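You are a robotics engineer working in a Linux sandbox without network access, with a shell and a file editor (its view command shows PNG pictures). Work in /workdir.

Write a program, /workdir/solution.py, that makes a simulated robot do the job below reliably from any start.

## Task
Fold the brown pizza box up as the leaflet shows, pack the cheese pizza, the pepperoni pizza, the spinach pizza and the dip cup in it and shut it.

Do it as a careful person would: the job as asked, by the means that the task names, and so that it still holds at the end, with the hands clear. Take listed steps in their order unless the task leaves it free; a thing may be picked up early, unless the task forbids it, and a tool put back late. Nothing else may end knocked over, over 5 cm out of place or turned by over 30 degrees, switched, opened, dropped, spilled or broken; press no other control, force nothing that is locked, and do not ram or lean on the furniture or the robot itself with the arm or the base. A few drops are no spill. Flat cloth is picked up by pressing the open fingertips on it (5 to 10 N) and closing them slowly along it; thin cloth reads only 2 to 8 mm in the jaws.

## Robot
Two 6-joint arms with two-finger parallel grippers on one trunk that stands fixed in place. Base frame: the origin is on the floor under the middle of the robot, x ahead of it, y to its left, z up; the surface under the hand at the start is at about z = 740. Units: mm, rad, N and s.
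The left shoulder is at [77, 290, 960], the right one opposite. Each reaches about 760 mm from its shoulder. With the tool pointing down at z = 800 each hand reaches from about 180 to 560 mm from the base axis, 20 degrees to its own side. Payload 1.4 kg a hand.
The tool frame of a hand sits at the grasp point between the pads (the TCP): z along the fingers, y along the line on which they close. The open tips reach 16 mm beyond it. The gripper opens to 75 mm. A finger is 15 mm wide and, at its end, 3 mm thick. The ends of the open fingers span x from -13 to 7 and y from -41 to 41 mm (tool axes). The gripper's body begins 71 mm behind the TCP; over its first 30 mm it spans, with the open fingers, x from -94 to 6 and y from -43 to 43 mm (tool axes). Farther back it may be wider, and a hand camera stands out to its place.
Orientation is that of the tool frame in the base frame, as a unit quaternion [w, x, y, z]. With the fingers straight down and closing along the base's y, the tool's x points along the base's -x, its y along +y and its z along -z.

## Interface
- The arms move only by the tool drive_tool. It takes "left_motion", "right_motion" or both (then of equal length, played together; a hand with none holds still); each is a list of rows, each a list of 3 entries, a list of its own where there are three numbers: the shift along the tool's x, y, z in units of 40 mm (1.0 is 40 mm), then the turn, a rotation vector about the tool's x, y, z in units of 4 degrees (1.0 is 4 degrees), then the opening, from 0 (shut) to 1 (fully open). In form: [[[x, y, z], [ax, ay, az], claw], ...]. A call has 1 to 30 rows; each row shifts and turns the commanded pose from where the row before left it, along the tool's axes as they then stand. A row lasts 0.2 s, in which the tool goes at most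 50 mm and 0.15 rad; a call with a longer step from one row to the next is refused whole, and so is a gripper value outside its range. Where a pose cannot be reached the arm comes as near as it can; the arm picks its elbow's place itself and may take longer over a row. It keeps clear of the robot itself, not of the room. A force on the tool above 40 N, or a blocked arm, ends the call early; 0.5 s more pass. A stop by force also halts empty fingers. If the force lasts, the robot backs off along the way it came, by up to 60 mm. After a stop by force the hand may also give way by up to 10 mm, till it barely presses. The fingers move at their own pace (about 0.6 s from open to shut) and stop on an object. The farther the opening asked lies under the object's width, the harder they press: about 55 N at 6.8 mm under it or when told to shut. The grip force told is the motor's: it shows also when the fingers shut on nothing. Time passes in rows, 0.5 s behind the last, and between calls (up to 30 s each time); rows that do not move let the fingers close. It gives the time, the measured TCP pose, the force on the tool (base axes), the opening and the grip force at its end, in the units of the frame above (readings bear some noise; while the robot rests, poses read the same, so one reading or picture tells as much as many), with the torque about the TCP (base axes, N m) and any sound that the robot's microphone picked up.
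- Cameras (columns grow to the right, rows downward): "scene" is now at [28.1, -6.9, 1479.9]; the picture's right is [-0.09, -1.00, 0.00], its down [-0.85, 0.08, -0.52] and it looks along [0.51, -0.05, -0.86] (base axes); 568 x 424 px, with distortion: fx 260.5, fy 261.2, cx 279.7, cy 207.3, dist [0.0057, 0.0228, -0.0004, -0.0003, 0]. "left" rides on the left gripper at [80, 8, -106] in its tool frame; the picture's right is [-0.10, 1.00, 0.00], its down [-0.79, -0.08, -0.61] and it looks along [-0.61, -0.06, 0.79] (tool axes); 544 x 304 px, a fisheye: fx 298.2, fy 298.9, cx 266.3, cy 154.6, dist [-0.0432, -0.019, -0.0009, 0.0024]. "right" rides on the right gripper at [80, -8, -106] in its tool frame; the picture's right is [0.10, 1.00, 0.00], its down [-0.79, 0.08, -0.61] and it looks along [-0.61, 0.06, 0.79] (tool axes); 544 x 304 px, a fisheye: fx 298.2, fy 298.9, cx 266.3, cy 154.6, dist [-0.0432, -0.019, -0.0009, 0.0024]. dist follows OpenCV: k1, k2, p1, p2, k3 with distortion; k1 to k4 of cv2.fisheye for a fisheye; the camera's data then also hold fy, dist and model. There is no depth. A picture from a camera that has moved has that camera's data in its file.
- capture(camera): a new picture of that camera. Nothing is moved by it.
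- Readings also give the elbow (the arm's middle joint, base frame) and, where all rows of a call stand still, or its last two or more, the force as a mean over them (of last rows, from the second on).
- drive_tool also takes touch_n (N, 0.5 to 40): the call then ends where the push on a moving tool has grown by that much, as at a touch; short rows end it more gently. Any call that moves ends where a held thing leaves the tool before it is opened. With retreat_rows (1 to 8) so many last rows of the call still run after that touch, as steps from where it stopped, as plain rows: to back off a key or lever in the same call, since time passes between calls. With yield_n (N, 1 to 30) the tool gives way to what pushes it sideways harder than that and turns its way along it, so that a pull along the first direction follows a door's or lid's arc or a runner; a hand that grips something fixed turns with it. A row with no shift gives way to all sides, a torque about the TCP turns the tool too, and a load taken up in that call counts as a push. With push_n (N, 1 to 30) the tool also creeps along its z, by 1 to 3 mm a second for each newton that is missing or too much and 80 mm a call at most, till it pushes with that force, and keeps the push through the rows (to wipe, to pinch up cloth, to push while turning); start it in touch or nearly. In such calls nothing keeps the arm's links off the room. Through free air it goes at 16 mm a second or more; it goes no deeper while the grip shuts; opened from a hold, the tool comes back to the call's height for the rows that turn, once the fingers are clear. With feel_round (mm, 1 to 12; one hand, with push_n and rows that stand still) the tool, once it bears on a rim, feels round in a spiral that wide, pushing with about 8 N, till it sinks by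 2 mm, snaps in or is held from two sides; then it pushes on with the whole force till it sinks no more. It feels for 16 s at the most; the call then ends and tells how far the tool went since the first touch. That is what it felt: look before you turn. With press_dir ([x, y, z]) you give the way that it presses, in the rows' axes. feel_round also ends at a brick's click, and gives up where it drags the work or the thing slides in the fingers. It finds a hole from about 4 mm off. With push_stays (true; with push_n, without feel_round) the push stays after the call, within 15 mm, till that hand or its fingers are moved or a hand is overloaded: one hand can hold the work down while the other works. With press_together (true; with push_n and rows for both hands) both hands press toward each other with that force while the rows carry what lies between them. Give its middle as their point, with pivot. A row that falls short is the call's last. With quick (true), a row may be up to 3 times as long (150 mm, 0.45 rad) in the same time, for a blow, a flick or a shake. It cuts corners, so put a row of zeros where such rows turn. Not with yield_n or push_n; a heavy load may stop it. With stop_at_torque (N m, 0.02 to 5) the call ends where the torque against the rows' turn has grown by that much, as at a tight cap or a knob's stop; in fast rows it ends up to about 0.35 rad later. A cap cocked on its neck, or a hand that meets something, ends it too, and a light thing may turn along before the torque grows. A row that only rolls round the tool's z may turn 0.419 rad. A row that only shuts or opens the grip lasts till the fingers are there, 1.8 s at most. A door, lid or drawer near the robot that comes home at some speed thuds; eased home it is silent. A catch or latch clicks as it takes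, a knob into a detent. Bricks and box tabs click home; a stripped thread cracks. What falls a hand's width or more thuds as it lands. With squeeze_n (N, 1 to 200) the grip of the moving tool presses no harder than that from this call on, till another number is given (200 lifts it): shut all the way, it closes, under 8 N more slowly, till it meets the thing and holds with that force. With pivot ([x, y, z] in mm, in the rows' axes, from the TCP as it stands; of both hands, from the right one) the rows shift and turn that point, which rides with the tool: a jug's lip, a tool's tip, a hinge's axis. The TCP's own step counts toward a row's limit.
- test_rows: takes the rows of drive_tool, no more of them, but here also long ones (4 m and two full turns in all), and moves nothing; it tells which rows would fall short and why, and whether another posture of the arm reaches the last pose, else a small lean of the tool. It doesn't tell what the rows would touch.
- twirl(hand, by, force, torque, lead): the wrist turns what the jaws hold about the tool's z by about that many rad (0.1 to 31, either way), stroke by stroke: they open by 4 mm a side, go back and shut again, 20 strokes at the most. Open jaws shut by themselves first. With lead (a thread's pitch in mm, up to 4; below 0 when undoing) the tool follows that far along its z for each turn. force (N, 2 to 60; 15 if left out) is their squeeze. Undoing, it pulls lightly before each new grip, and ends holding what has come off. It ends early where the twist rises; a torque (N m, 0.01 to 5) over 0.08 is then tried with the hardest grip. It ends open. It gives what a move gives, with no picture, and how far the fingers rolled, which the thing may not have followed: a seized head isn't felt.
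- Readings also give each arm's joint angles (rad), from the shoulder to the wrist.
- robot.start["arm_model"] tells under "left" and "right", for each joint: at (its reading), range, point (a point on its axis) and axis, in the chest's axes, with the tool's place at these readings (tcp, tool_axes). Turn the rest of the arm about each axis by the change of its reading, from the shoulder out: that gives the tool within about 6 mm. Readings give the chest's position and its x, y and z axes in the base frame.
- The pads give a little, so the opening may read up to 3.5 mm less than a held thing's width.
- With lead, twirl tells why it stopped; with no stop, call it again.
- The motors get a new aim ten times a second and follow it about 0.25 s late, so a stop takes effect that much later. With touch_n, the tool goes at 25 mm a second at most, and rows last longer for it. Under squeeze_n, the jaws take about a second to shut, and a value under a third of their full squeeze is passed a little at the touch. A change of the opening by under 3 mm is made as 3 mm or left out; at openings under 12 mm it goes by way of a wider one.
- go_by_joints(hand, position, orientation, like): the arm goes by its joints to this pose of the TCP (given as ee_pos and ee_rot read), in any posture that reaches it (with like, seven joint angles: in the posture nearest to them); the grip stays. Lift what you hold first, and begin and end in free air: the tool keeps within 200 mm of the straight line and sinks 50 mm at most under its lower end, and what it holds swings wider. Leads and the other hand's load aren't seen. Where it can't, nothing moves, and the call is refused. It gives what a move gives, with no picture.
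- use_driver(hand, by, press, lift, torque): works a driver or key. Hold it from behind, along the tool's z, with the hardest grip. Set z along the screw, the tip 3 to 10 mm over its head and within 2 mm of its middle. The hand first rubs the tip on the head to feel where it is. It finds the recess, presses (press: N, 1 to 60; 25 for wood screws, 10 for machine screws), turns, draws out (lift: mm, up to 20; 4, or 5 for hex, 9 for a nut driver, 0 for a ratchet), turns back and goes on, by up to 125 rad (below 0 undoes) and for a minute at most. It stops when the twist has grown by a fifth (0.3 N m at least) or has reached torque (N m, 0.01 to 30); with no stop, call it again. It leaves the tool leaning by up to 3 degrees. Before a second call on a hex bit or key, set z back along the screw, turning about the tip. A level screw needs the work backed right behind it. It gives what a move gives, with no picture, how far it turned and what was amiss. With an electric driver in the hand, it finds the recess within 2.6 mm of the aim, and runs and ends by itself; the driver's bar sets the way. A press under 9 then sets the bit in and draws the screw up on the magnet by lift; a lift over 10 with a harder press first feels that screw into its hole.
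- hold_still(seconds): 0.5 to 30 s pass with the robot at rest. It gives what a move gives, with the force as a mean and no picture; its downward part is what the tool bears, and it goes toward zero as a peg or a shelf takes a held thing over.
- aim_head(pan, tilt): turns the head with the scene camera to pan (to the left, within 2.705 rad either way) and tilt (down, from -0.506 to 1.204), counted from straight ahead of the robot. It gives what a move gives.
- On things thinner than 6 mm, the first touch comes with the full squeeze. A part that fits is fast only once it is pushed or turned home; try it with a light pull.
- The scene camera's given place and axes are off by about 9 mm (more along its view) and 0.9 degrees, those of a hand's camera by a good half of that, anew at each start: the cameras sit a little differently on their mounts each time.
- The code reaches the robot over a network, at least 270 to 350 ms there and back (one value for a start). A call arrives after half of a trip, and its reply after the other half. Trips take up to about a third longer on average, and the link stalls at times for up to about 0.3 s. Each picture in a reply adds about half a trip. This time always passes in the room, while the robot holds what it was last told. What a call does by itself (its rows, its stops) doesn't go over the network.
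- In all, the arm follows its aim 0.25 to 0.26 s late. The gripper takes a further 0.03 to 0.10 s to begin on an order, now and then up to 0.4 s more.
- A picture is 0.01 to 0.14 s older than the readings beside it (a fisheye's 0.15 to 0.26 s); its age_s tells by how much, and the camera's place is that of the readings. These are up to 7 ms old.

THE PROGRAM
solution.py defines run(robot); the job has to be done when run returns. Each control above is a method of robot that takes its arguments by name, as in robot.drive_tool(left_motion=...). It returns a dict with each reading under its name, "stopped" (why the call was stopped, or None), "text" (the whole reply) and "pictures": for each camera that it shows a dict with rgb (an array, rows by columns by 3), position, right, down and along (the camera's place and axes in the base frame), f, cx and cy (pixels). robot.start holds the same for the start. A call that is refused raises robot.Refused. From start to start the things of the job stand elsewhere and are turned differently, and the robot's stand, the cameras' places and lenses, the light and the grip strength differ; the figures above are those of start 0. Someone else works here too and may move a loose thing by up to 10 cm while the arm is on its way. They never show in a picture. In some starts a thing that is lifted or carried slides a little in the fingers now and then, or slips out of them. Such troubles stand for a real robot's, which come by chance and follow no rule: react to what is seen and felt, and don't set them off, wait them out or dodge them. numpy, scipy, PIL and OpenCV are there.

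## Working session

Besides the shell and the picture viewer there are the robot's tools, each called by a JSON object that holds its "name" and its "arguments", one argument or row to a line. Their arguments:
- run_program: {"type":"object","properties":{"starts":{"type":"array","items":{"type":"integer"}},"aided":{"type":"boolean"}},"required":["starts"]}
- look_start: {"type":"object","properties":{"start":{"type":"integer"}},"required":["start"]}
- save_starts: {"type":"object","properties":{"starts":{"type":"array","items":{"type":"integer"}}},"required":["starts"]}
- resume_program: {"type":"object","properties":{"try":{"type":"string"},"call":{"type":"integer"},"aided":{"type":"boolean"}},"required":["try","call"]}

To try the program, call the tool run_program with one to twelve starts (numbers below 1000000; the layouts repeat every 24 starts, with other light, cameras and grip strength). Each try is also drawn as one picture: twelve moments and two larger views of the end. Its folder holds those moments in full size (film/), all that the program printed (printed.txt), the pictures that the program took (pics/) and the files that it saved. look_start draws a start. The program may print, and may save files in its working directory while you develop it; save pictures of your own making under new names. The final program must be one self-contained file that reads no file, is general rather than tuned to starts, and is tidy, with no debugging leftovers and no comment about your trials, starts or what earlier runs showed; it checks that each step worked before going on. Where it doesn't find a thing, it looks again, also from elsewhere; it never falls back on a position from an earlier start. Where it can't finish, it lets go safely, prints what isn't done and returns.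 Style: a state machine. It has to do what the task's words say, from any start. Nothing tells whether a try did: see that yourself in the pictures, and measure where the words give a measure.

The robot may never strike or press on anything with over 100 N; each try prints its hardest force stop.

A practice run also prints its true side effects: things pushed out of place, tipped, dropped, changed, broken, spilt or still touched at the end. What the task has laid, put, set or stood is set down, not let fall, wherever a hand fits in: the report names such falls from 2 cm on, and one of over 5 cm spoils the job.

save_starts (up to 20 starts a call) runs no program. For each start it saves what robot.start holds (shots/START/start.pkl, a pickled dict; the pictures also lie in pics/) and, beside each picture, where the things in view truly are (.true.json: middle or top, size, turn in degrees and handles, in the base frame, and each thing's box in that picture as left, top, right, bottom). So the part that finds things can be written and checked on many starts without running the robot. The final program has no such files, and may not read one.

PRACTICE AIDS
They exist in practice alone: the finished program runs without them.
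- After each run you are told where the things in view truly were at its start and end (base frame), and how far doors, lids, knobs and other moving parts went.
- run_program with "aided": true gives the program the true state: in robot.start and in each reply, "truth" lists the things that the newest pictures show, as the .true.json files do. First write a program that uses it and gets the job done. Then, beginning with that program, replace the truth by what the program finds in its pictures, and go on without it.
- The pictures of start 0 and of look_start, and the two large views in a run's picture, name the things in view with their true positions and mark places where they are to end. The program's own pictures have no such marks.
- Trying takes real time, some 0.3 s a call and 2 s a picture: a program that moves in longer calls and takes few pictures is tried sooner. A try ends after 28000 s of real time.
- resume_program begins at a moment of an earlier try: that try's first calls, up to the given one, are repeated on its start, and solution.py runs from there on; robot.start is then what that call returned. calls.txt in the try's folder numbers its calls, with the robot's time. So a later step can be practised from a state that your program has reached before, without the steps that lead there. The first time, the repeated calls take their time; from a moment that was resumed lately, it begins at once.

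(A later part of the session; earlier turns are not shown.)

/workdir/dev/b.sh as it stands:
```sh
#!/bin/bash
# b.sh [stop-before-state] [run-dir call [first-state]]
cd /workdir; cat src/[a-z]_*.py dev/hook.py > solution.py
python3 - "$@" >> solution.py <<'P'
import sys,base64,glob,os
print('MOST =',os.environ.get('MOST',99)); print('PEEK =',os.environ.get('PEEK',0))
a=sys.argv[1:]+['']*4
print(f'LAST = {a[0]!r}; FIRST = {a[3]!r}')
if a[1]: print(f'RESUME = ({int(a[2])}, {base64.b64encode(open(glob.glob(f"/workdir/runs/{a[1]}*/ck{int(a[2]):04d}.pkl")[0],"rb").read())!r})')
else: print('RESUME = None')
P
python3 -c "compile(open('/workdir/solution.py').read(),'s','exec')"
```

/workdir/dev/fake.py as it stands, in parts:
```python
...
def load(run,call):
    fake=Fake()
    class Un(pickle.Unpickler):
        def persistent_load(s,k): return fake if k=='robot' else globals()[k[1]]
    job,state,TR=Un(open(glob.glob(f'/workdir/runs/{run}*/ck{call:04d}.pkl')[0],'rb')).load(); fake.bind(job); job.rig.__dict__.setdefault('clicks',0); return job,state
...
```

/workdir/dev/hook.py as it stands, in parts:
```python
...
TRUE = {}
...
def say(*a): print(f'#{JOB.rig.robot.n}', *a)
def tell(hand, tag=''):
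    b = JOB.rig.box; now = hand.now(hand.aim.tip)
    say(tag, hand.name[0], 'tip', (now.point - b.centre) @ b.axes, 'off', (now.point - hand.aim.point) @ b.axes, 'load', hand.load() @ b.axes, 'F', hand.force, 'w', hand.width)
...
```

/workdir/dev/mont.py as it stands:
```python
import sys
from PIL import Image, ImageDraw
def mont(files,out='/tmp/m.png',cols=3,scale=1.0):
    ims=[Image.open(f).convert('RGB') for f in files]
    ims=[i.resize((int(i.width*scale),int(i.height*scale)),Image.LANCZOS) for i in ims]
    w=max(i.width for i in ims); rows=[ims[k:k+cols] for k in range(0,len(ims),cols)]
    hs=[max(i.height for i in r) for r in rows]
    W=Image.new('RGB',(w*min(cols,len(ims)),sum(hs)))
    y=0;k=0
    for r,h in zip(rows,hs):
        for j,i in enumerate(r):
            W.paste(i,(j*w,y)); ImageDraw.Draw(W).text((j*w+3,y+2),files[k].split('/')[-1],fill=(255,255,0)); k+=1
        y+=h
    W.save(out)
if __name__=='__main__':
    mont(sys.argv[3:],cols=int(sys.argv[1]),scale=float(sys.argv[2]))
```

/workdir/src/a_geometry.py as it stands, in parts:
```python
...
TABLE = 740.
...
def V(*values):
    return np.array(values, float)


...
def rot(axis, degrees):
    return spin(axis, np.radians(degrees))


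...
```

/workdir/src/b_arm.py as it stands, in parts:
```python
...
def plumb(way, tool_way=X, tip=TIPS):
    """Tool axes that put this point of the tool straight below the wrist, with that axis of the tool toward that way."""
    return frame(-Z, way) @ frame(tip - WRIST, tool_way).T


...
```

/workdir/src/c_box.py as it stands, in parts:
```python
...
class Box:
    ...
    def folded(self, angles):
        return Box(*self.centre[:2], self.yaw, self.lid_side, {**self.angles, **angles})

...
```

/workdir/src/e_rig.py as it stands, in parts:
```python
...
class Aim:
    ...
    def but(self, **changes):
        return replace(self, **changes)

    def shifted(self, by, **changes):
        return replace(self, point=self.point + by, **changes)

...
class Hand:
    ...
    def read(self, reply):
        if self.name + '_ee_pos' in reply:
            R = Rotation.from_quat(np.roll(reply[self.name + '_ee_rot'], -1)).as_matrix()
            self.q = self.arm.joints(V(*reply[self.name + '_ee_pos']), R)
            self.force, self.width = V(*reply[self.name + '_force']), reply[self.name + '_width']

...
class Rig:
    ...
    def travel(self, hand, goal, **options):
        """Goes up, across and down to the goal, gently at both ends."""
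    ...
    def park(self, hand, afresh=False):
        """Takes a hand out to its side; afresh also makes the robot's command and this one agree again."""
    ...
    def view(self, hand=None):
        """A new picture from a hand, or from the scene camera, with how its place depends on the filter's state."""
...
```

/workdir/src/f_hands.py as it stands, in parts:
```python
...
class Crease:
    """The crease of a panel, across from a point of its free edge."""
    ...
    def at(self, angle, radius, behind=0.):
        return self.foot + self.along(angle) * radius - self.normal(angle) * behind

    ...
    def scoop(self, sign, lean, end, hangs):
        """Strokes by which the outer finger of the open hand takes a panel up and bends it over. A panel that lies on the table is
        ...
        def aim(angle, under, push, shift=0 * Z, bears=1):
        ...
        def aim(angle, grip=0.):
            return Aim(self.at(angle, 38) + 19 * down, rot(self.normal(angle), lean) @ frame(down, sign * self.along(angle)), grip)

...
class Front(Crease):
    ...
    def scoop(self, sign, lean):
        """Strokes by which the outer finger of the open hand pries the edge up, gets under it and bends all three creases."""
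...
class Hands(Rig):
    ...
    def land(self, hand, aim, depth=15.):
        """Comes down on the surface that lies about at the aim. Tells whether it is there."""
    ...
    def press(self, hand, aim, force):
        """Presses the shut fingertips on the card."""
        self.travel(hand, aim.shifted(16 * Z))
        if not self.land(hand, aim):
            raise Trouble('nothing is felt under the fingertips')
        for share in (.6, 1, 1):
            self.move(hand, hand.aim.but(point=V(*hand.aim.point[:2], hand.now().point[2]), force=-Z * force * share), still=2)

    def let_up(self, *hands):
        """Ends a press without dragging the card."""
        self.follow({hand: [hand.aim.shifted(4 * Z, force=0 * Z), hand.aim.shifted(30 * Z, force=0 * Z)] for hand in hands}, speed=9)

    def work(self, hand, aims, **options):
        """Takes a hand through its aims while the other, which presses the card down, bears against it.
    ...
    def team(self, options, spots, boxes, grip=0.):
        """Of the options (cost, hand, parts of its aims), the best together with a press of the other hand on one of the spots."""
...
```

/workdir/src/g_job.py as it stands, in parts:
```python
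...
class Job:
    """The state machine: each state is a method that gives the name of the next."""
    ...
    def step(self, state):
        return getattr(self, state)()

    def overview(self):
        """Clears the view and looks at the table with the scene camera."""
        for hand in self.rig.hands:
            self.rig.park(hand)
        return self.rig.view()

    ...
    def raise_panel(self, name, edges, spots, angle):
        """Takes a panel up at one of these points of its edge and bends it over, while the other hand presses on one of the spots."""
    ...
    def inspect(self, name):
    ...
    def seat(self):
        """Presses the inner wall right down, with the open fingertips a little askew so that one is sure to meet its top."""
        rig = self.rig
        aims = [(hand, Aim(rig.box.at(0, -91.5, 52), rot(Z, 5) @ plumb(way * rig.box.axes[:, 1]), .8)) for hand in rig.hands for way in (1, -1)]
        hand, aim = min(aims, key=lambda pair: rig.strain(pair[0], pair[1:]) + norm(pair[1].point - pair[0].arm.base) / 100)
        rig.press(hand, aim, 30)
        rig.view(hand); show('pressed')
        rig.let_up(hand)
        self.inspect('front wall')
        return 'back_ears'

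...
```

```bash
cd /workdir; head -14 runs/050_start4/detail.txt; echo; cat runs/049_start4/detail.txt | head -30; tail -40 runs/049_start4/solution.py | head -0; grep -n "def exp" -A25 runs/049_start4/solution.py | head -40
```

```text
#317 land r aim [ -0.  -91.5  57. ] off [-0.4 -2.3  3.1] f [0. 0. 0.] load [ 0.9  1.2 -8.3] F [-1.2 -0.4  2.9] w 60.0 
#318 land r aim [ -0.  -91.5  51. ] off [-0.6 -2.1  3.3] f [0. 0. 0.] load [ 1.   1.2 -8.7] F [-0.6 -0.2  1.9] w 60.0 
#319 land r aim [ -0.  -91.5  49.3] off [-0.7 -2.   3.7] f [0. 0. 0.] load [ 1.   1.2 -9.5] F [0.2 0.2 2.3] w 60.0 
#320 land r aim [ -0.  -91.5  47.6] off [-0.8 -2.1  3.4] f [0. 0. 0.] load [ 1.1  1.2 -9. ] F [-1.6 -1.   1.5] w 60.0 
#321 land r aim [ -0.  -91.5  45.9] off [-1.  -2.   4.1] f [0. 0. 0.] load [  1.2   1.2 -10.7] F [-2.1 -0.3  5.9] w 60.0 
#322 land r aim [ -0.  -91.5  44.2] off [-1.2 -1.9  5.4] f [0. 0. 0.] load [  1.6   1.3 -14. ] F [-1.7 -0.9  8.8] w 59.8 
#323 press r aim [  0.2 -91.6  50. ] off [-1.6 -3.2 -0.5] f [  0.   0. -18.] load [ -0.1   0.9 -17.7] F [-2.   0.6 13.9] w 59.8 
#324 press r aim [  0.2 -91.6  49.5] off [-3.6 -3.8 -1.8] f [  0.   0. -30.] load [ -0.1   0.9 -27.2] F [-0.3  1.  24. ] w 59.8 
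#325 press r aim [  0.2 -91.6  47.8] off [-4.8 -3.6 -1.4] f [  0.   0. -30.] load [  0.2   0.7 -28.2] F [ 0.5 -0.1 27. ] w 59.8 
#327 let_up r aim [  0.2 -91.6  77.8] off [ 0.9 -1.9 -0.4] f [0. 0. 0.] load [0.3 0.9 0. ] F [-0.1  0.4 -3. ] w 60.0 
#329 look_from l aim [-34.4  28.8 129.1] off [-0.6  0.8 -2.4] f [0. 0. 0.] load [-0.2  2.1  4.2] F [ 3.8 -1.7 -0.4] w 75.0 
#334 look_from r aim [  6.9 -20.8 135.3] off [-1.2 -1.5 -0.2] f [0. 0. 0.] load [ 1.5  2.4 -1.7] F [ 1.   0.5 -0.9] w 75.0 
#339 land r aim [-40. -50.   8.] off [-0.5 -2.   2.8] f [0. 0. 0.] load [  1.5   4.4 -12.3] F [-0.9 -0.5  3.6] w 60.4 
#340 land r aim [-40. -50.   2.] off [-0.3 -2.3  3. ] f [0. 0. 0.] load [  1.6   5.5 -15.9] F [-0.1 -0.2  2.1] w 60.4 

#317 land r aim [ -0. -92.  57.] off [-1.1 -2.   2.9] f [0. 0. 0.] load [ 0.9  1.1 -7.8] F [-0.1  0.2  2.1] w 60.0 
#318 land r aim [ -0. -92.  51.] off [-1.8 -2.6  2.6] f [0. 0. 0.] load [ 0.9  1.2 -7.2] F [-2.6 -0.8  2.1] w 60.0 
#319 land r aim [ -0.  -92.   49.3] off [-1.1 -2.2  3.6] f [0. 0. 0.] load [ 1.2  1.3 -9.6] F [-0.3  0.3  2.2] w 60.0 
#320 land r aim [ -0.  -92.   47.6] off [-0.5 -1.9  3.2] f [0. 0. 0.] load [ 1.   1.1 -8.5] F [-0.9  0.1  3.3] w 60.0 
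#321 land r aim [ -0.  -92.   45.9] off [-0.7 -2.   4.4] f [0. 0. 0.] load [  1.2   1.3 -11.4] F [ 2.8 -0.1  7.7] w 59.8 
#322 press r aim [  0.2 -92.1  50.6] off [-1.1 -2.7 -0.4] f [  0.   0. -12.] load [  0.1   0.9 -12. ] F [-1.8 -0.1  9.1] w 59.8 
#323 press r aim [  0.2 -92.1  50.2] off [-1.6 -2.3 -0.6] f [  0.   0. -20.] load [  0.1   0.6 -19.4] F [-0.9  0.  15.1] w 59.8 
#324 press r aim [  0.2 -92.1  49.6] off [-1.8 -2.3 -0.2] f [  0.   0. -20.] load [  0.1   0.7 -20.3] F [ 2.  -0.1 18.6] w 59.8 
#325 e_try r aim [  0.2 -92.1  49.4] off [-3.7 -3.1 -1.7] f [  0.   0. -26.] load [ -0.2   0.6 -23.1] F [ 3.5  0.4 22.7] w 59.8 
#326 e_try r aim [  0.2 -92.1  47.7] off [-3.5 -3.4 -0.3] f [  0.   0. -26.] load [  0.1   0.9 -26.6] F [ 1.6  0.4 23.5] w 59.8 
#328 e_try r aim [  0.2 -92.1  47.4] off [-5.  -2.9 -1.6] f [  0.   0. -32.] load [  0.1   0.5 -29.6] F [ 2.4  0.7 25.9] w 59.7 
#329 e_try r aim [  0.2 -92.1  45.8] off [-5.8 -3.2 -1.5] f [  0.   0. -32.] load [  0.3   0.6 -30.1] F [ 3.   1.  28.3] w 59.7 
#331 e_try r aim [  0.2 -92.1  44.3] off [-6.7 -3.4 -1.6] f [  0.   0. -36.] load [  0.2   0.5 -34. ] F [ 1.7  0.  31.9] w 59.7 
#332 e_try r aim [  0.2 -92.1  42.8] off [-6.8 -3.6 -0.4] f [  0.   0. -36.] load [  0.5   0.7 -36.9] F [ 0.3 -0.  33.9] w 59.7 
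#334 let_up r aim [  0.2 -92.1  72.8] off [ 0.9 -1.9 -1. ] f [0. 0. 0.] load [-0.6  0.6  1.9] F [ 0.6 -0.  -3.4] w 60.0 
```

```bash
cd /workdir; ls runs/050_start4/pics; python3 dev/mont.py 2 1.3 runs/050_start4/pics/*_scene.png 2>/dev/null | tail -1; python3 - <<'E'
import glob
from PIL import Image
fs=sorted(glob.glob('/workdir/runs/050_start4/pics/*.png'))
print(len(fs))
E
```

```text
376_scene.json
376_scene.png
387_right.json
387_right.png
391_left.json
391_left.png
397_right.json
397_right.png
399_scene.json
399_scene.png
413_left.json
413_left.png
421_left.json
421_left.png
426_right.json
426_right.png
428_scene.json
428_scene.png
441_right.json
441_right.png
449_left.json
449_left.png
453_right.json
453_right.png
455_scene.json
455_scene.png
13
```

```bash
cd /workdir; ls runs | head -12; ls runs/001*/pics runs/002*/pics runs/003*/pics | head -80; ls /tmp/*.png
```

```text
003_start4
004_start12
005_start12
006_start2
007_start2
008_start8
009_start4
010_start4
011_start4
012_start5
013_start5
014_start12
runs/003_start4/pics:
000_left.json
000_left.png
000_right.json
000_right.png
000_scene.json
000_scene.png
002_scene.json
002_scene.png
004_right.json
004_right.png
007_right.json
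007_right.png
009_right.json
009_right.png
011_right.json
011_right.png
015_left.json
015_left.png
018_left.json
018_left.png
019_right.json
019_right.png
020_scene.json
020_scene.png
/tmp/a.png
/tmp/all0.png
/tmp/all1.png
/tmp/m.pngls: cannot access 'runs/001*/pics': No such file or directory
ls: cannot access 'runs/002*/pics': No such file or directory
```

```bash
cd /workdir; python3 dev/mont.py 3 0.7 runs/003_start4/pics/0{04,07,09,11,19}_right.png runs/003_start4/pics/01{5,8}_left.png
```

```text
(no output)
```

View /tmp/m.png

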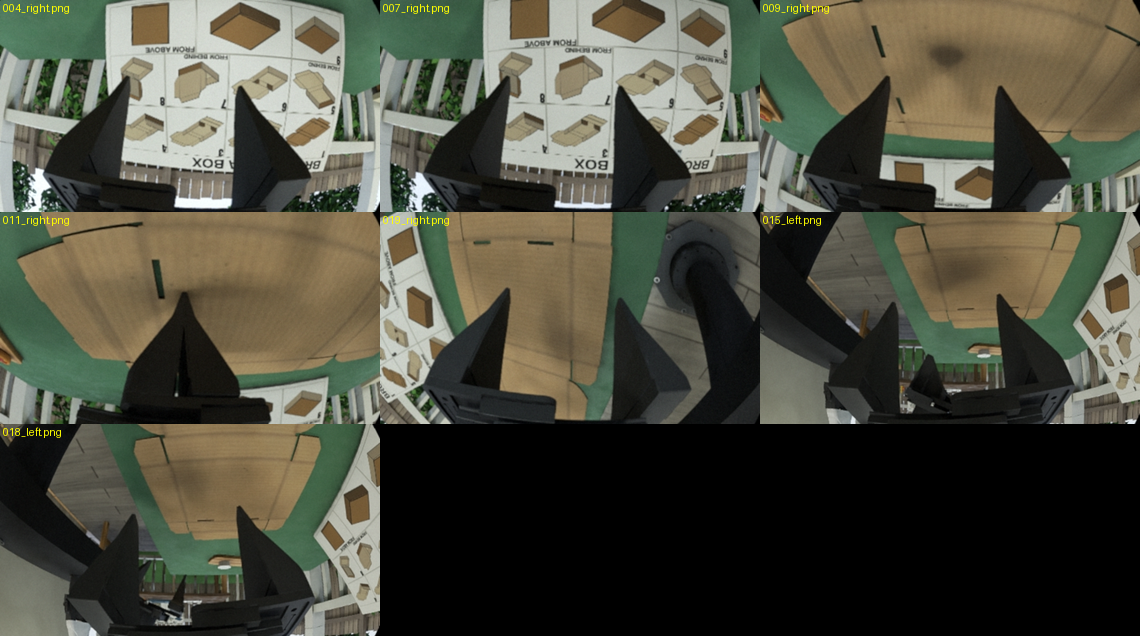

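```bash
cd /workdir; python3 - <<'E'
from PIL import Image
im=Image.open('runs/003_start4/pics/007_right.png').crop((130,0,520,260)).rotate(180).resize((1365,910),Image.LANCZOS); im.save('/tmp/m.png')
E
```

```text
(no output)
```

View /tmp/m.png

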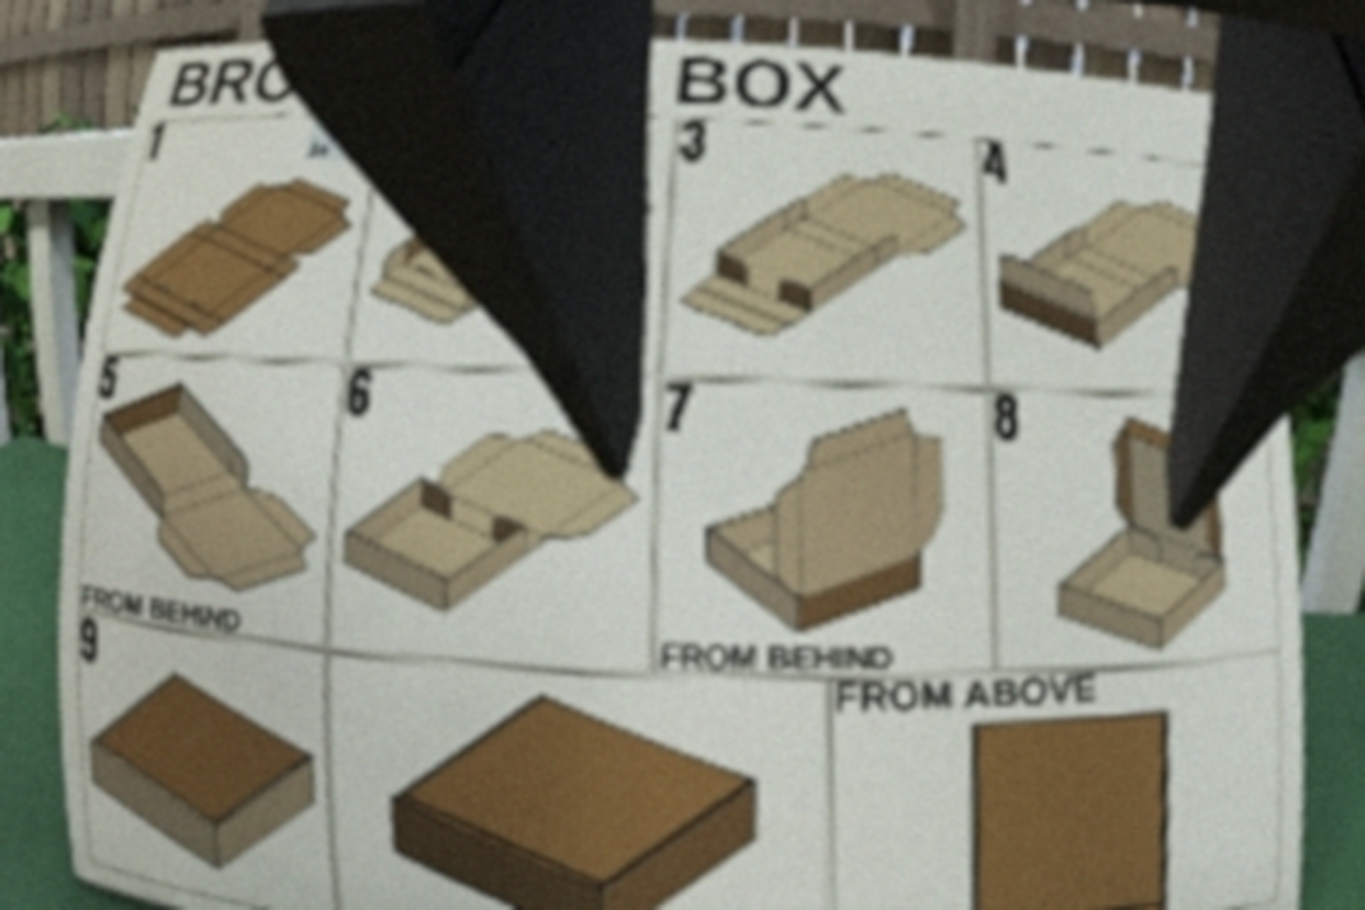

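```bash
cd /workdir; python3 - <<'E'
s=open('src/g_job.py').read()
s=s.replace("rig.press(hand, aim, 30)","rig.press(hand, aim, 34)").replace("rot(Z, 5) @ plumb(way","plumb(way").replace("rig.box.at(0, -91.5, 52)","rig.box.at(0, -91, 52)")
s+='''
    def wings(self):
        for name, sign in (('far wing', 1), ('near wing', -1)):
            if self.rig.box.angles[name] < 84:
                self.raise_panel(name, [(127.7 * sign, y) for y in (215, 240, 265, 290)], [(x * sign, y) for x in range(-35, 26, 15) for y in range(170, 311, 20)], 152)
                self.inspect(name)
                return 'wings'
        return 'flap'

    def flap(self):
        self.raise_panel('flap', [(x, 367) for x in (-30, 0, 30)], [(x, y) for x in range(-40, 41, 20) for y in range(195, 271, 15)], 165)
        self.inspect('flap')
        return 'lid'
'''
open('src/g_job.py','w').write(s)
E
cat > /tmp/t.py <<'E'
exec(open('/workdir/dev/fake.py').read())
job,state=load('050',391)
def insp(s,name): s.overview()
Job.inspect=insp
print(job.rig.table_edge, job.rig.leaflet_edge)
t=time.time()
while state!='lid': state=job.step(state); print(state,job.rig.robot.t,job.rig.robot.n,time.time()-t)
E
python3 /tmp/t.py
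```

```text
278.0 660.0
team 3.0 left [135.7 215.    0. ] [-0.18, -0.26, -0.95] holder [-35. 250.   3.] [0.63, 0.17, -0.75]
wings 74.89999999999999 23 5.802029848098755
team 3.2 right [-135.7  215.    -6.4] [0.18, 0.26, -0.95] holder [ 35. 230.   3.] [-0.17, -0.52, -0.84]
wings 138.3 40 13.699734926223755
flap 138.3 40 13.69976282119751
team 2.2 left [-30. 375.   0.] [0.26, -0.18, -0.95] holder [-20. 195.   3.] [0.17, 0.33, -0.93]
lid 210.99999999999991 63 16.52985692024231
```

```bash
cd /workdir; PEEK=1 dev/b.sh lid 050 391
```

```text
(no output)
```

{"name": "resume_program", "arguments": {
  "try": "050_start4",
  "call": 391,
  "aided": true
}}

```text
start 4: the program ran to its end; ended at 1518 s after 193 calls; force stops 0; side effects: pizza box lid is still touched; picture: runs/051_start4/film.png
truly, at the start (base frame, mm): brown pizza box middle [466.0, -72.0, 741.0], turned 5.0 degrees; cheese pizza middle [469.0, 381.0, 760.0], turned -53.0 degrees; brown pizza box inside top [466.0, -70.0, 743.0], turned 5.0 degrees; pepperoni pizza middle [594.0, -483.0, 760.0], turned 113.0 degrees; spinach pizza middle [548.0, 441.0, 760.0], turned 27.0 degrees; dip cup middle [498.0, -454.0, 762.0], turned 73.0 degrees; brown pizza box left front ear middle [362.0, -204.0, 741.0], turned to -0.0 degrees (shut 90.0, open 0.0); brown pizza box left side middle [351.0, -82.0, 741.0], turned to 0.0 degrees (shut 90.0, open 0.0); brown pizza box front wall middle [477.0, -192.0, 741.0], turned to -0.0 degrees (shut 90.0, open 0.0); brown pizza box wall top middle [479.0, -219.0, 741.0], turned to -0.0 degrees (shut 90.0, open 0.0); brown pizza box inner wall middle [482.0, -246.0, 741.0], turned to 0.0 degrees (shut 90.0, open 0.0); brown pizza box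 left back ear middle [340.0, 37.0, 741.0], turned to 0.0 degrees (shut 90.0, open 0.0); brown pizza box right front ear middle [592.0, -183.0, 741.0], turned to -0.0 degrees (shut 90.0, open 0.0); brown pizza box back wall middle [454.0, 49.0, 741.0], turned to -0.0 degrees (shut 90.0, open 0.0); brown pizza box right side middle [581.0, -61.0, 741.0], turned to 0.0 degrees (shut 90.0, open 0.0); brown pizza box lid flap middle [433.0, 274.0, 741.0], turned to 0.0 degrees (shut 90.0, open 0.0)
truly, at the end (base frame, mm): brown pizza box middle [402.0, -88.0, 742.0], turned 0.0 degrees; brown pizza box inside top [402.0, -86.0, 743.0], turned 0.0 degrees; pepperoni pizza middle [594.0, -483.0, 760.0], turned 113.0 degrees; dip cup middle [498.0, -454.0, 762.0], turned 73.0 degrees; brown pizza box right lid wing middle [505.0, 152.0, 742.0], turned to 0.4 degrees (shut 90.0, open 0.0); brown pizza box lid middle [400.0, 148.0, 741.0], turned to 0.0 degrees (shut 90.0, open 0.0); brown pizza box left lid wing middle [294.0, 151.0, 742.0], turned to 0.1 degrees (shut 90.0, open 0.0); brown pizza box lid flap middle [399.0, 259.0, 741.0], turned to 0.1 degrees (shut 90.0, open 0.0); brown pizza box right back ear middle [466.0, 8.0, 766.0], turned to 84.5 degrees (shut 90.0, open 0.0); brown pizza box back wall middle [401.0, 33.0, 742.0], turned to -0.0 degrees (shut 90.0, open 0.0); brown pizza box right side middle [493.0, -87.0, 766.0], turned to 89.5 degrees (shut 90.0, open 0.0); serving board middle [508.0, 411.0, 746.0], turned -53.0 degrees; brown pizza box left side middle [310.0, -89.0, 766.0], turned to 89.4 degrees (shut 90.0, open 0.0); brown pizza box inner wall middle [402.0, -178.0, 767.0], turned to 97.0 degrees (shut 90.0, open 0.0); brown pizza box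 wall top middle [402.0, -181.0, 790.0], turned to 82.1 degrees (shut 90.0, open 0.0); leaflet middle [789.0, -20.0, 873.0], turned -77.0 degrees
truly, parts that move: brown pizza box left front ear turns from 90 (shut) to 0 (open) degrees: -0 at the start, -0 to 89.6 on the way, 89.6 at the end; brown pizza box left side turns from 90 (shut) to 0 (open) degrees: 0 at the start, 0 to 90.1 on the way, 89.4 at the end; brown pizza box front wall turns from 90 (shut) to 0 (open) degrees: -0 at the start, -0 to 89.5 on the way, 89.5 at the end; brown pizza box wall top turns from 90 (shut) to 0 (open) degrees: -0 at the start, -0 to 82.1 on the way, 82.1 at the end; brown pizza box inner wall turns from 90 (shut) to 0 (open) degrees: 0 at the start, 0 to 98.9 on the way, 97 at the end; brown pizza box left back ear turns from 90 (shut) to 0 (open) degrees: 0 at the start, -13.3 to 149.6 on the way, 89.4 at the end; brown pizza box right front ear turns from 90 (shut) to 0 (open) degrees: -0 at the start, -0 to 89.6 on the way, 89.6 at the end; brown pizza box back wall turns from 90 (shut) to 0 (open) degrees: -0 at the start, -0.1 to 0.1 on the way, -0 at the end
6 stroke TRUE [398. -89.   1.] 0 {}
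#448 stroke TRUE [399. -89.   1.] 0 {}
#450 stroke TRUE [399. -89.   1.] 0 {}
#452 stroke TRUE [399. -89.   1.] 0 {}
#454 stroke TRUE [399. -89.   1.] 0 {}
#456 stroke TRUE [399. -89.   1.] 0 {}
#458 stroke TRUE [399. -89.   1.] 0 {}
#460 stroke TRUE [399. -89.   1.] 0 {}
#467 rest TRUE [399. -89.   1.] 0 {}
#471 rest TRUE [399. -89.   1.] 0 {}
#473 == next wings t=1249.8
#473 team 3.3 left [135.7 240.    0. ] [-0.18, -0.26, -0.95] holder [-35. 270.   3.] [0.63, 0.17, -0.75]
#487 stroke TRUE [400. -89.   1.] 0 {}
#489 stroke TRUE [400. -89.   1.] 0 {}
#491 stroke TRUE [400. -89.   1.] 0 {}
#493 stroke TRUE [400. -89.   1.] 0 {}
#495 stroke TRUE [400. -89.   1.] 0 {}
#497 stroke TRUE [400. -89.   1.] 0 {}
#499 stroke TRUE [400. -89.   1.] 0 {}
#501 stroke TRUE [400. -89.   1.] 0 {}
#508 rest TRUE [400. -89.   1.] 0 {}
#512 rest TRUE [400. -89.   1.] 0 {}
#514 == next wings t=1356.7
#514 team 3.3 left [135.7 240.    0. ] [-0.18, -0.26, -0.95] holder [-35. 270.   3.] [0.63, 0.17, -0.75]
#530 stroke TRUE [401. -88.   1.] 0 {}
#532 stroke TRUE [401. -88.   1.] 0 {}
#534 stroke TRUE [401. -88.   1.] 0 {}
#536 stroke TRUE [401. -88.   1.] 0 {}
#538 stroke TRUE [401. -88.   1.] 0 {}
#540 stroke TRUE [401. -88.   1.] 0 {}
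#542 stroke TRUE [401. -88.   1.] 0 {}
#544 stroke TRUE [401. -88.   1.] 0 {}
#551 rest TRUE [401. -88.   1.] 0 {}
#555 rest TRUE [401. -88.   1.] 0 {}
#557 == next wings t=1465.5
#557 team 3.3 left [135.7 240.    0. ] [-0.18, -0.26, -0.95] holder [-35. 270.   3.] [0.63, 0.17, -0.75]
#571 stroke TRUE [401. -88.   0.] 0 {}
#573 stroke TRUE [401. -88.   0.] 0 {}
#575 stroke TRUE [402. -88.   0.] 0 {}
#577 stroke TRUE [402. -88.   0.] 0 {}
#579 stroke TRUE [402. -88.   0.] 0 {}
#581 stroke TRUE [402. -88.   0.] 0 {}
#583 stroke TRUE [402. -88.   0.] 0 {}
Traceback (most recent call last):
  File "solution.py", line 1244, in wings
    self.raise_panel(name, [(127.7 * sign, y) for y in (215, 240, 265, 290)], [(x * sign, y) for x in range(-35, 26, 15) for y in range(170, 311, 20)], 152)
    ~~~~~~~~~~~~~~~~^^^^^^^^^^^^^^^^^^^^^^^^^^^^^^^^^^^^^^^^^^^^^^^^^^^^^^^^^^^^^^^^^^^^^^^^^^^^^^^^^^^^^^^^^^^^^^^^^^^^^^^^^^^^^^^^^^^^^^^^^^^^^^^^^^^^^^^^
  File "solution.py", line 1162, in raise_panel
    rig.bend(*team, press=22, dwell=15)
    ~~~~~~~~^^^^^^^^^^^^^^^^^^^^^^^^^^^
  File "solution.py", line 1089, in bend
    raise Trouble('the finger has slipped off the card')
<run_path>.Trouble: the finger has slipped off the card
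```

```bash
cd /workdir; grep -v "look_from" runs/051_start4/detail.txt | cut -c1-170 | head -42; head -8 runs/051_start4/printed.txt; ls runs/051_start4/pics | head -30
```

```text
#393 land r aim [-35. 250.   8.] off [-0.6  1.1  4.1] f [0. 0. 0.] load [ 2.1  1.5 -1.4] F [-0.1  0.4  2.3] w 0.0 
#394 land r aim [-35. 250.   2.] off [0.5 1.1 6.9] f [0. 0. 0.] load [ 3.3  2.1 -4.5] F [-2.6 -3.8  7.1] w 0.0 
#395 press r aim [-35.  250.    8.9] off [-0.8  1.  -1.9] f [  0.    0.  -13.2] load [ -0.4  -0.  -10.7] F [ 0.9  3.7 11.5] w 0.0 
#396 press r aim [-35. 250.   7.] off [-2.4 -0.6 -3. ] f [  0.   0. -22.] load [  0.2  -0.2 -20.6] F [-1.9 -0.7 18.7] w 0.0 
#397 press r aim [-35. 250.   4.] off [-2.1 -0.8 -0.3] f [  0.   0. -22.] load [  1.6   0.7 -22.8] F [-3.7 -2.5 22.3] w 0.0 
#399 land l aim [135.7 215.    5. ] off [ 0.4 -0.3  3.9] f [0. 0. 0.] load [ 1.1 -0.2 -6.4] F [-0.8 -0.3  1.5] w 74.5 
#400 land l aim [135.7 215.   -1. ] off [ 0.5 -0.1  3.5] f [0. 0. 0.] load [ 1.  -0.3 -5.7] F [-1.4 -0.2  2.6] w 74.5 
#401 land l aim [135.7 215.   -2.7] off [1.  0.4 3.7] f [0. 0. 0.] load [ 1.  -0.5 -5.8] F [-0.3  0.4  1.5] w 74.5 
#402 land l aim [135.7 215.   -4.4] off [0.2 0.1 3.8] f [0. 0. 0.] load [ 1.3 -0.4 -6.4] F [-2.4  1.2  2.7] w 74.5 
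#403 land l aim [135.7 215.   -6.1] off [0.5 0.4 5.1] f [0. 0. 0.] load [ 1.2 -0.4 -7.7] F [ 5.9 -1.2  6.1] w 74.5 
#404 bend l aim [135.8 215.   -0.9] off [-0.1  0.9 -0.2] f [ 0.  0. -7.] load [ 0.3 -0.4 -7.3] F [-2.5  1.   6.7] w 74.5 
#404 bend r aim [-35. 250.   4.] off [-2.1 -1.2 -0.7] f [  0.   0. -22.] load [  1.7   0.5 -23.3] F [-2.2 -0.4 22.7] w 0.0 
#406 bend l aim [127.8 215.   -0.9] off [-7.   1.1 -2.7] f [-15.    3.2  -7. ] load [-13.2   3.3  -4.8] F [13.  -3.8  8.3] w 75.0 
#406 bend r aim [-35. 250.   4.] off [ 1.7 -2.3  0.9] f [  9.   -1.9 -22. ] load [  8.   -1.4 -20.6] F [-9.7  2.4 21.4] w 0.0 
#408 bend l aim [122.3 215.   19.5] off [-61.   20.8  -0.8] f [-14.6   3.3   0.3] load [-0.3 -0.6  3. ] F [ 0.2  1.1 -2.6] w 74.5 
#408 bend r aim [-35. 250.   4.] off [ 1.7 -2.2  0.9] f [  8.8  -2.  -22. ] load [  7.8  -1.3 -20.5] F [-9.3  1.2 21.4] w 0.0 
#410 bend l aim [136.  215.   18.2] off [ 1.4 -3.9  2.5] f [0. 0. 0.] load [ 0.7  1.  -3.2] F [-8.3  2.3 -0.1] w 74.5 
#410 bend r aim [-35. 250.   4.] off [-2.1 -2.  -1.6] f [  0.   0. -22.] load [  1.5   0.4 -23.5] F [-3.6 -0.2 23.7] w 0.0 
#412 bend l aim [136.2 215.   -0.9] off [-4.8 -1.3 -0. ] f [ 0.  0. -7.] load [ 1.2  0.6 -7.5] F [ 4.9 -2.1  7.4] w 74.3 
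#412 bend r aim [-35. 250.   4.] off [-1.8 -1.7 -1.4] f [  0.   0. -22.] load [  1.5   0.4 -23.6] F [-3.5 -0.2 23.7] w 0.0 
#414 bend l aim [127.3 215.   -0.9] off [-0.7 -3.4 -0.9] f [-7.2  1.5 -7. ] load [-6.6  2.6 -5.8] F [ 6.5 -1.8  6.5] w 75.0 
#414 bend r aim [-35. 250.   4.] off [ 0.1 -1.7 -0.4] f [  4.3  -0.9 -22. ] load [  4.8  -0.3 -22.5] F [-7.1  1.2 22.4] w 0.0 
#416 bend l aim [109.8 215.   24.9] off [-26.7  10.1  -0.8] f [-6.2  1.5  3.1] load [ 0.6 -0.6  1.8] F [ 7.3 -2.1 -1. ] w 74.5 
#416 bend r aim [-35. 250.   4.] off [ 0.1 -1.6 -0.1] f [  3.7  -0.9 -22. ] load [  4.4  -0.1 -22.4] F [-7.8  0.9 21.8] w 0.0 
#418 bend l aim [ 62.4 215.   15.4] off [-46.8  17.3  -9.3] f [ -7.6   2.7 -14.3] load [1.  0.  0.3] F [ 3.5 -2.5 -1.9] w 33.5 
#418 bend r aim [-35. 250.   4.] off [ 0.2 -2.1 -0.3] f [  4.6  -1.6 -22. ] load [  4.6  -1.1 -21.5] F [-7.9 -0.5 21.5] w 0.0 
#421 bend l aim [103.8 215.   53.5] off [ 0.8  0.4 -0.6] f [0. 0. 0.] load [-0.3 -0.2  0.9] F [-3.6  1.1 -0.8] w 58.7 
#421 bend r aim [-35. 250.   4.] off [-1.6 -1.6 -0.9] f [  0.   0. -22.] load [  1.3   0.5 -23. ] F [-3.2  0.8 21.5] w 0.0 
#423 let_up r aim [-35. 250.  34.] off [ 1.8  1.  -1.6] f [0. 0. 0.] load [-1.   0.5  2.8] F [-0.7 -0.4 -3. ] w 0.0 
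#434 land r aim [-35. 250.   8.] off [-0.8  1.   3.6] f [0. 0. 0.] load [ 1.6  1.4 -0. ] F [-0.4 -2.3  2. ] w 0.0 
#435 land r aim [-35. 250.   2.] off [1.4 0.8 6.7] f [0. 0. 0.] load [ 1.9  1.8 -2.5] F [-3.5 -6.2  6.9] w 0.0 
#436 press r aim [-35.  250.    8.7] off [-0.2  0.6 -1.8] f [  0.    0.  -13.2] load [ -0.4   0.  -11.3] F [ 0.6  4.4 10.6] w 0.0 
#437 press r aim [-35.  250.    6.9] off [-1.5 -1.  -3.2] f [  0.   0. -22.] load [ -0.2  -0.  -20.2] F [-2.  -3.3 19.4] w 0.0 
#438 press r aim [-35.  250.    3.7] off [-1.4 -1.3 -0.2] f [  0.   0. -22.] load [  1.8   0.9 -23.7] F [-3.9 -0.6 22.1] w 0.0 
#440 land l aim [135.7 215.    4.8] off [0.2 0.4 3.9] f [0. 0. 0.] load [ 0.8 -0.2 -5.4] F [ 1.  -0.8  2.9] w 74.6 
#441 land l aim [135.7 215.   -1.2] off [0.5 0.3 3.3] f [0. 0. 0.] load [ 0.7 -0.3 -4.6] F [-0.4  0.1  2. ] w 74.6 
#442 land l aim [135.7 215.   -2.9] off [1.1 0.7 3.8] f [0. 0. 0.] load [ 0.8 -0.5 -5.2] F [-1.7 -0.1  2.3] w 74.6 
#443 land l aim [135.7 215.   -4.6] off [0.4 0.6 3.9] f [0. 0. 0.] load [ 0.9 -0.4 -5.5] F [-4.7  0.8  3.3] w 74.6 
#444 land l aim [135.7 215.   -6.3] off [0.6 0.8 5.4] f [0. 0. 0.] load [ 1.  -0.5 -7.3] F [ 6.8 -1.6  7.6] w 74.5 
#445 bend l aim [135.7 215.   -1.1] off [-0.8  0.2 -0. ] f [ 0.  0. -7.] load [ 0.6 -0.2 -7.5] F [-7.   2.4  6.2] w 74.5 
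#445 bend r aim [-35.  250.    3.7] off [-1.3 -1.3 -0.2] f [  0.   0. -22.] load [  1.5   0.7 -23.4] F [-3.8 -0.4 22.1] w 0.0 
#447 bend l aim [127.7 215.   -1.1] off [-8.2  1.8 -1.5] f [-15.    3.2  -7. ] load [-12.9   3.1  -6.1] F [ 8.  -1.   7.9] w 75.0 
#391 team 3.0 left [135.7 215.    0. ] [-0.18, -0.26, -0.95] holder [-35. 250.   3.] [0.63, 0.17, -0.75]
#405 stroke TRUE [397. -89.   1.] 0 {'near side': 90, 'near back ear': 90, 'far side': 90, 'far back ear': 84}
#407 stroke TRUE [397. -89.   1.] 0 {}
#409 stroke TRUE [398. -89.   1.] 0 {}
#411 stroke TRUE [398. -89.   1.] 0 {}
#413 stroke TRUE [398. -89.   1.] 0 {}
#415 stroke TRUE [398. -89.   1.] 0 {}
#417 stroke TRUE [398. -89.   1.] 0 {}
457_scene.json
457_scene.png
471_left.json
471_left.png
473_left.json
473_left.png
475_left.json
475_left.png
477_left.json
477_left.png
479_left.json
479_left.png
481_left.json
481_left.png
483_left.json
483_left.png
485_left.json
485_left.png
493_left.json
493_left.png
497_right.json
497_right.png
499_scene.json
499_scene.png
513_left.json
513_left.png
515_left.json
515_left.png
517_left.json
517_left.png
```

```bash
cd /workdir; ls runs/051_start4 | grep -v "^view\|^ck"; for r in runs/03[6-9]* runs/04[0-2]*; do echo $r; grep -E "bend . aim \[ ?-?1[34][0-9]" $r/detail.txt | cut -c1-150 | head -12; done
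```

```text
calls.txt
detail.txt
film
film.png
pics
printed.txt
solution.py
runs/036_start4
#109 bend r aim [139.5 -58.7  -5.3] off [-7.6 -2.1  0.1] f [-15.   -0.1   0. ] load [-13.1   0.4  -2.7] F [13.6 -0.7  8.2] w 75.0
#110 bend r aim [136.  -58.7  12.9] off [-1.7 -1.3 -5.8] f [-14.8  -0.1   1.6] load [-16.3  -0.4  11. ] F [14.8 -0.8 -5. ] w 75.0
runs/037_start4
#111 bend r aim [139.8   1.6  -8.4] off [-5.2 -4.9  2.8] f [-15.   -3.7   0. ] load [-12.5  -1.6  -6.9] F [ 9.1 -0.6  9.8] w 75.0
#112 bend r aim [136.2   1.6   9.8] off [ 0.6 -3.9 -6.1] f [-14.8  -3.7   1.6] load [-17.2  -3.4  11.1] F [12.8  0.6 -4.7] w 75.0
runs/038_start4
#110 bend r aim [147.9 -58.8  -1.6] off [-1.2 -2.   0.1] f [ 0.  0. -7.] load [-0.4  0.8 -8.5] F [6.  0.5 9.6] w 74.8
#111 bend r aim [139.9 -58.8  -1.6] off [-6.7 -3.3 -3. ] f [-15.   -1.8  -7. ] load [-14.3  -1.4  -5. ] F [14.   0.2  9.9] w 75.0
#112 bend r aim [133.4 -58.8  22.6] off [ 0.3 -2.7 -7.4] f [-14.4  -1.8   0. ] load [-15.2  -2.5   8.2] F [16.8  0.4 -4.3] w 75.0
#113 bend r aim [147.2 -58.8  21.1] off [ 0.8 -0.9  2.2] f [0. 0. 0.] load [-0.3  0.5 -1. ] F [-8.7 -0.8  0.2] w 75.0
#114 bend r aim [148.2 -58.8  -1.6] off [-5.7 -3.6  0. ] f [ 0.  0. -7.] load [ 1.   1.2 -8.7] F [-7.6 -1.   7.2] w 74.8
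#115 bend r aim [139.3 -58.8  -1.6] off [-1.5 -1.6 -0.8] f [-7.1 -0.9 -7. ] load [-7.8 -0.6 -6.4] F [9.  0.5 8.7] w 75.0
#141 bend l aim [-147.9  -60.    -6.5] off [-0.4  0.2  1.7] f [0. 0. 0.] load [ 0.8 -2.3 -4.6] F [-0.5 -0.5  2.7] w 75.0
#142 bend l aim [-139.9  -60.    -6.5] off [ 5.9 -2.3  4.8] f [7. 0. 5.] load [ 6.2 -2.6 -2.2] F [-8.3  7.2  1. ] w 75.0
runs/039_start4
runs/040_start4
runs/041_start4
runs/042_start4
```

```bash
cd /workdir; python3 dev/mont.py 2 1 runs/051_start4/pics/47{1,3,5,9}_left.png
```

```text
(no output)
```

View /tmp/m.png

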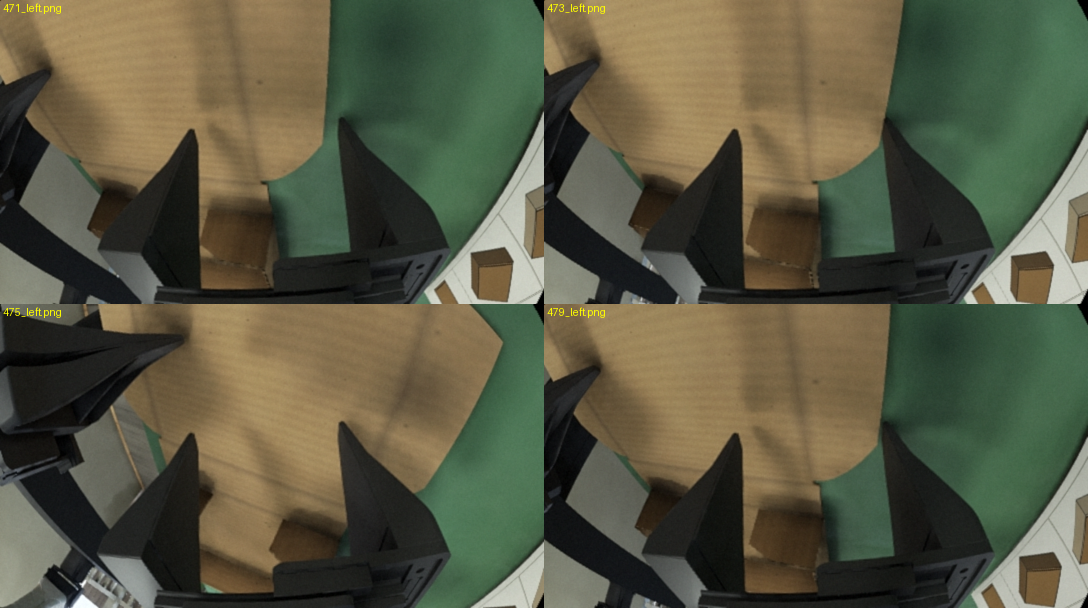

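```bash
cd /workdir; cat dev/p.sh; cat > src/x_exp.py <<'E'


def e_try(self):
    rig = self.rig; name = 'far wing'
    crease = Crease(rig.box, name, V(127.7, 240, 0)); hand = rig.hands[0]; holder = rig.hands[1]
    options = [(0, hand, crease.scoop(sign, 0, 152, False)) for sign in (1, -1)]
    hand, strokes, stance = rig.team(options, [(-35, y) for y in range(170, 311, 20)], [rig.box.folded({name: a}) for a in (45, 90, 152)])
    rig.press(holder, stance, 22)
    first = strokes[0][0].but(force=0 * Z)
    rig.travel(hand, first.shifted(22 * Z)); rig.land(hand, first)
    offset = (hand.now(first.tip).point[2] - TABLE) * Z
    def ang():
        rig.view(hand); return TRUE['brown pizza box right lid wing']['now'], TRUE['brown pizza box']['tilt']
    for push, lean in ((15, 0), (6, 0), (8, 15), (8, -15)):
        R = rot(np.cross(crease.out, Z), lean) @ first.R
        at = first.shifted(offset - 8 * crease.out, R=R)
        rig.work(hand, [at.shifted(10 * crease.out + 12 * Z)], speed=8)
        rig.work(hand, [at.shifted(8 * crease.out, force=-7 * Z)], speed=5)
        rig.work(hand, [at.but(force=-7 * Z - push * crease.out)], speed=5)
        tell(hand, f'push {push} lean {lean} R {R[:, 2].round(2).tolist()} true R {hand.now().R[:, 2].round(2).tolist()}')
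        for up in (0, 2, 4, 6, 8, 11):
            rig.work(hand, [at.shifted(up * Z, force=-push * crease.out)], speed=5)
            now = hand.now(at.tip); say(up, 'tip', (now.point - rig.box.centre) @ rig.box.axes, 'Fz', hand.force[2], ang())
            if (now.point - hand.aim.point) @ -crease.out > 15: break
        rig.work(hand, [hand.aim.but(force=0 * Z)], speed=10)
        if ang()[0] > 2: break
    rig.park(hand); rig.let_up(holder)
Job.e_try = e_try
E
dev/b.sh "" 050 391 e_try
```

```text
#!/bin/bash
# p.sh run: printed text without the settled panels
d=$(ls -d /workdir/runs/$1* | head -1); sed -E "s/'($2)': -?[0-9]+,? ?//g" $d/printed.txt | cut -c1-220
```

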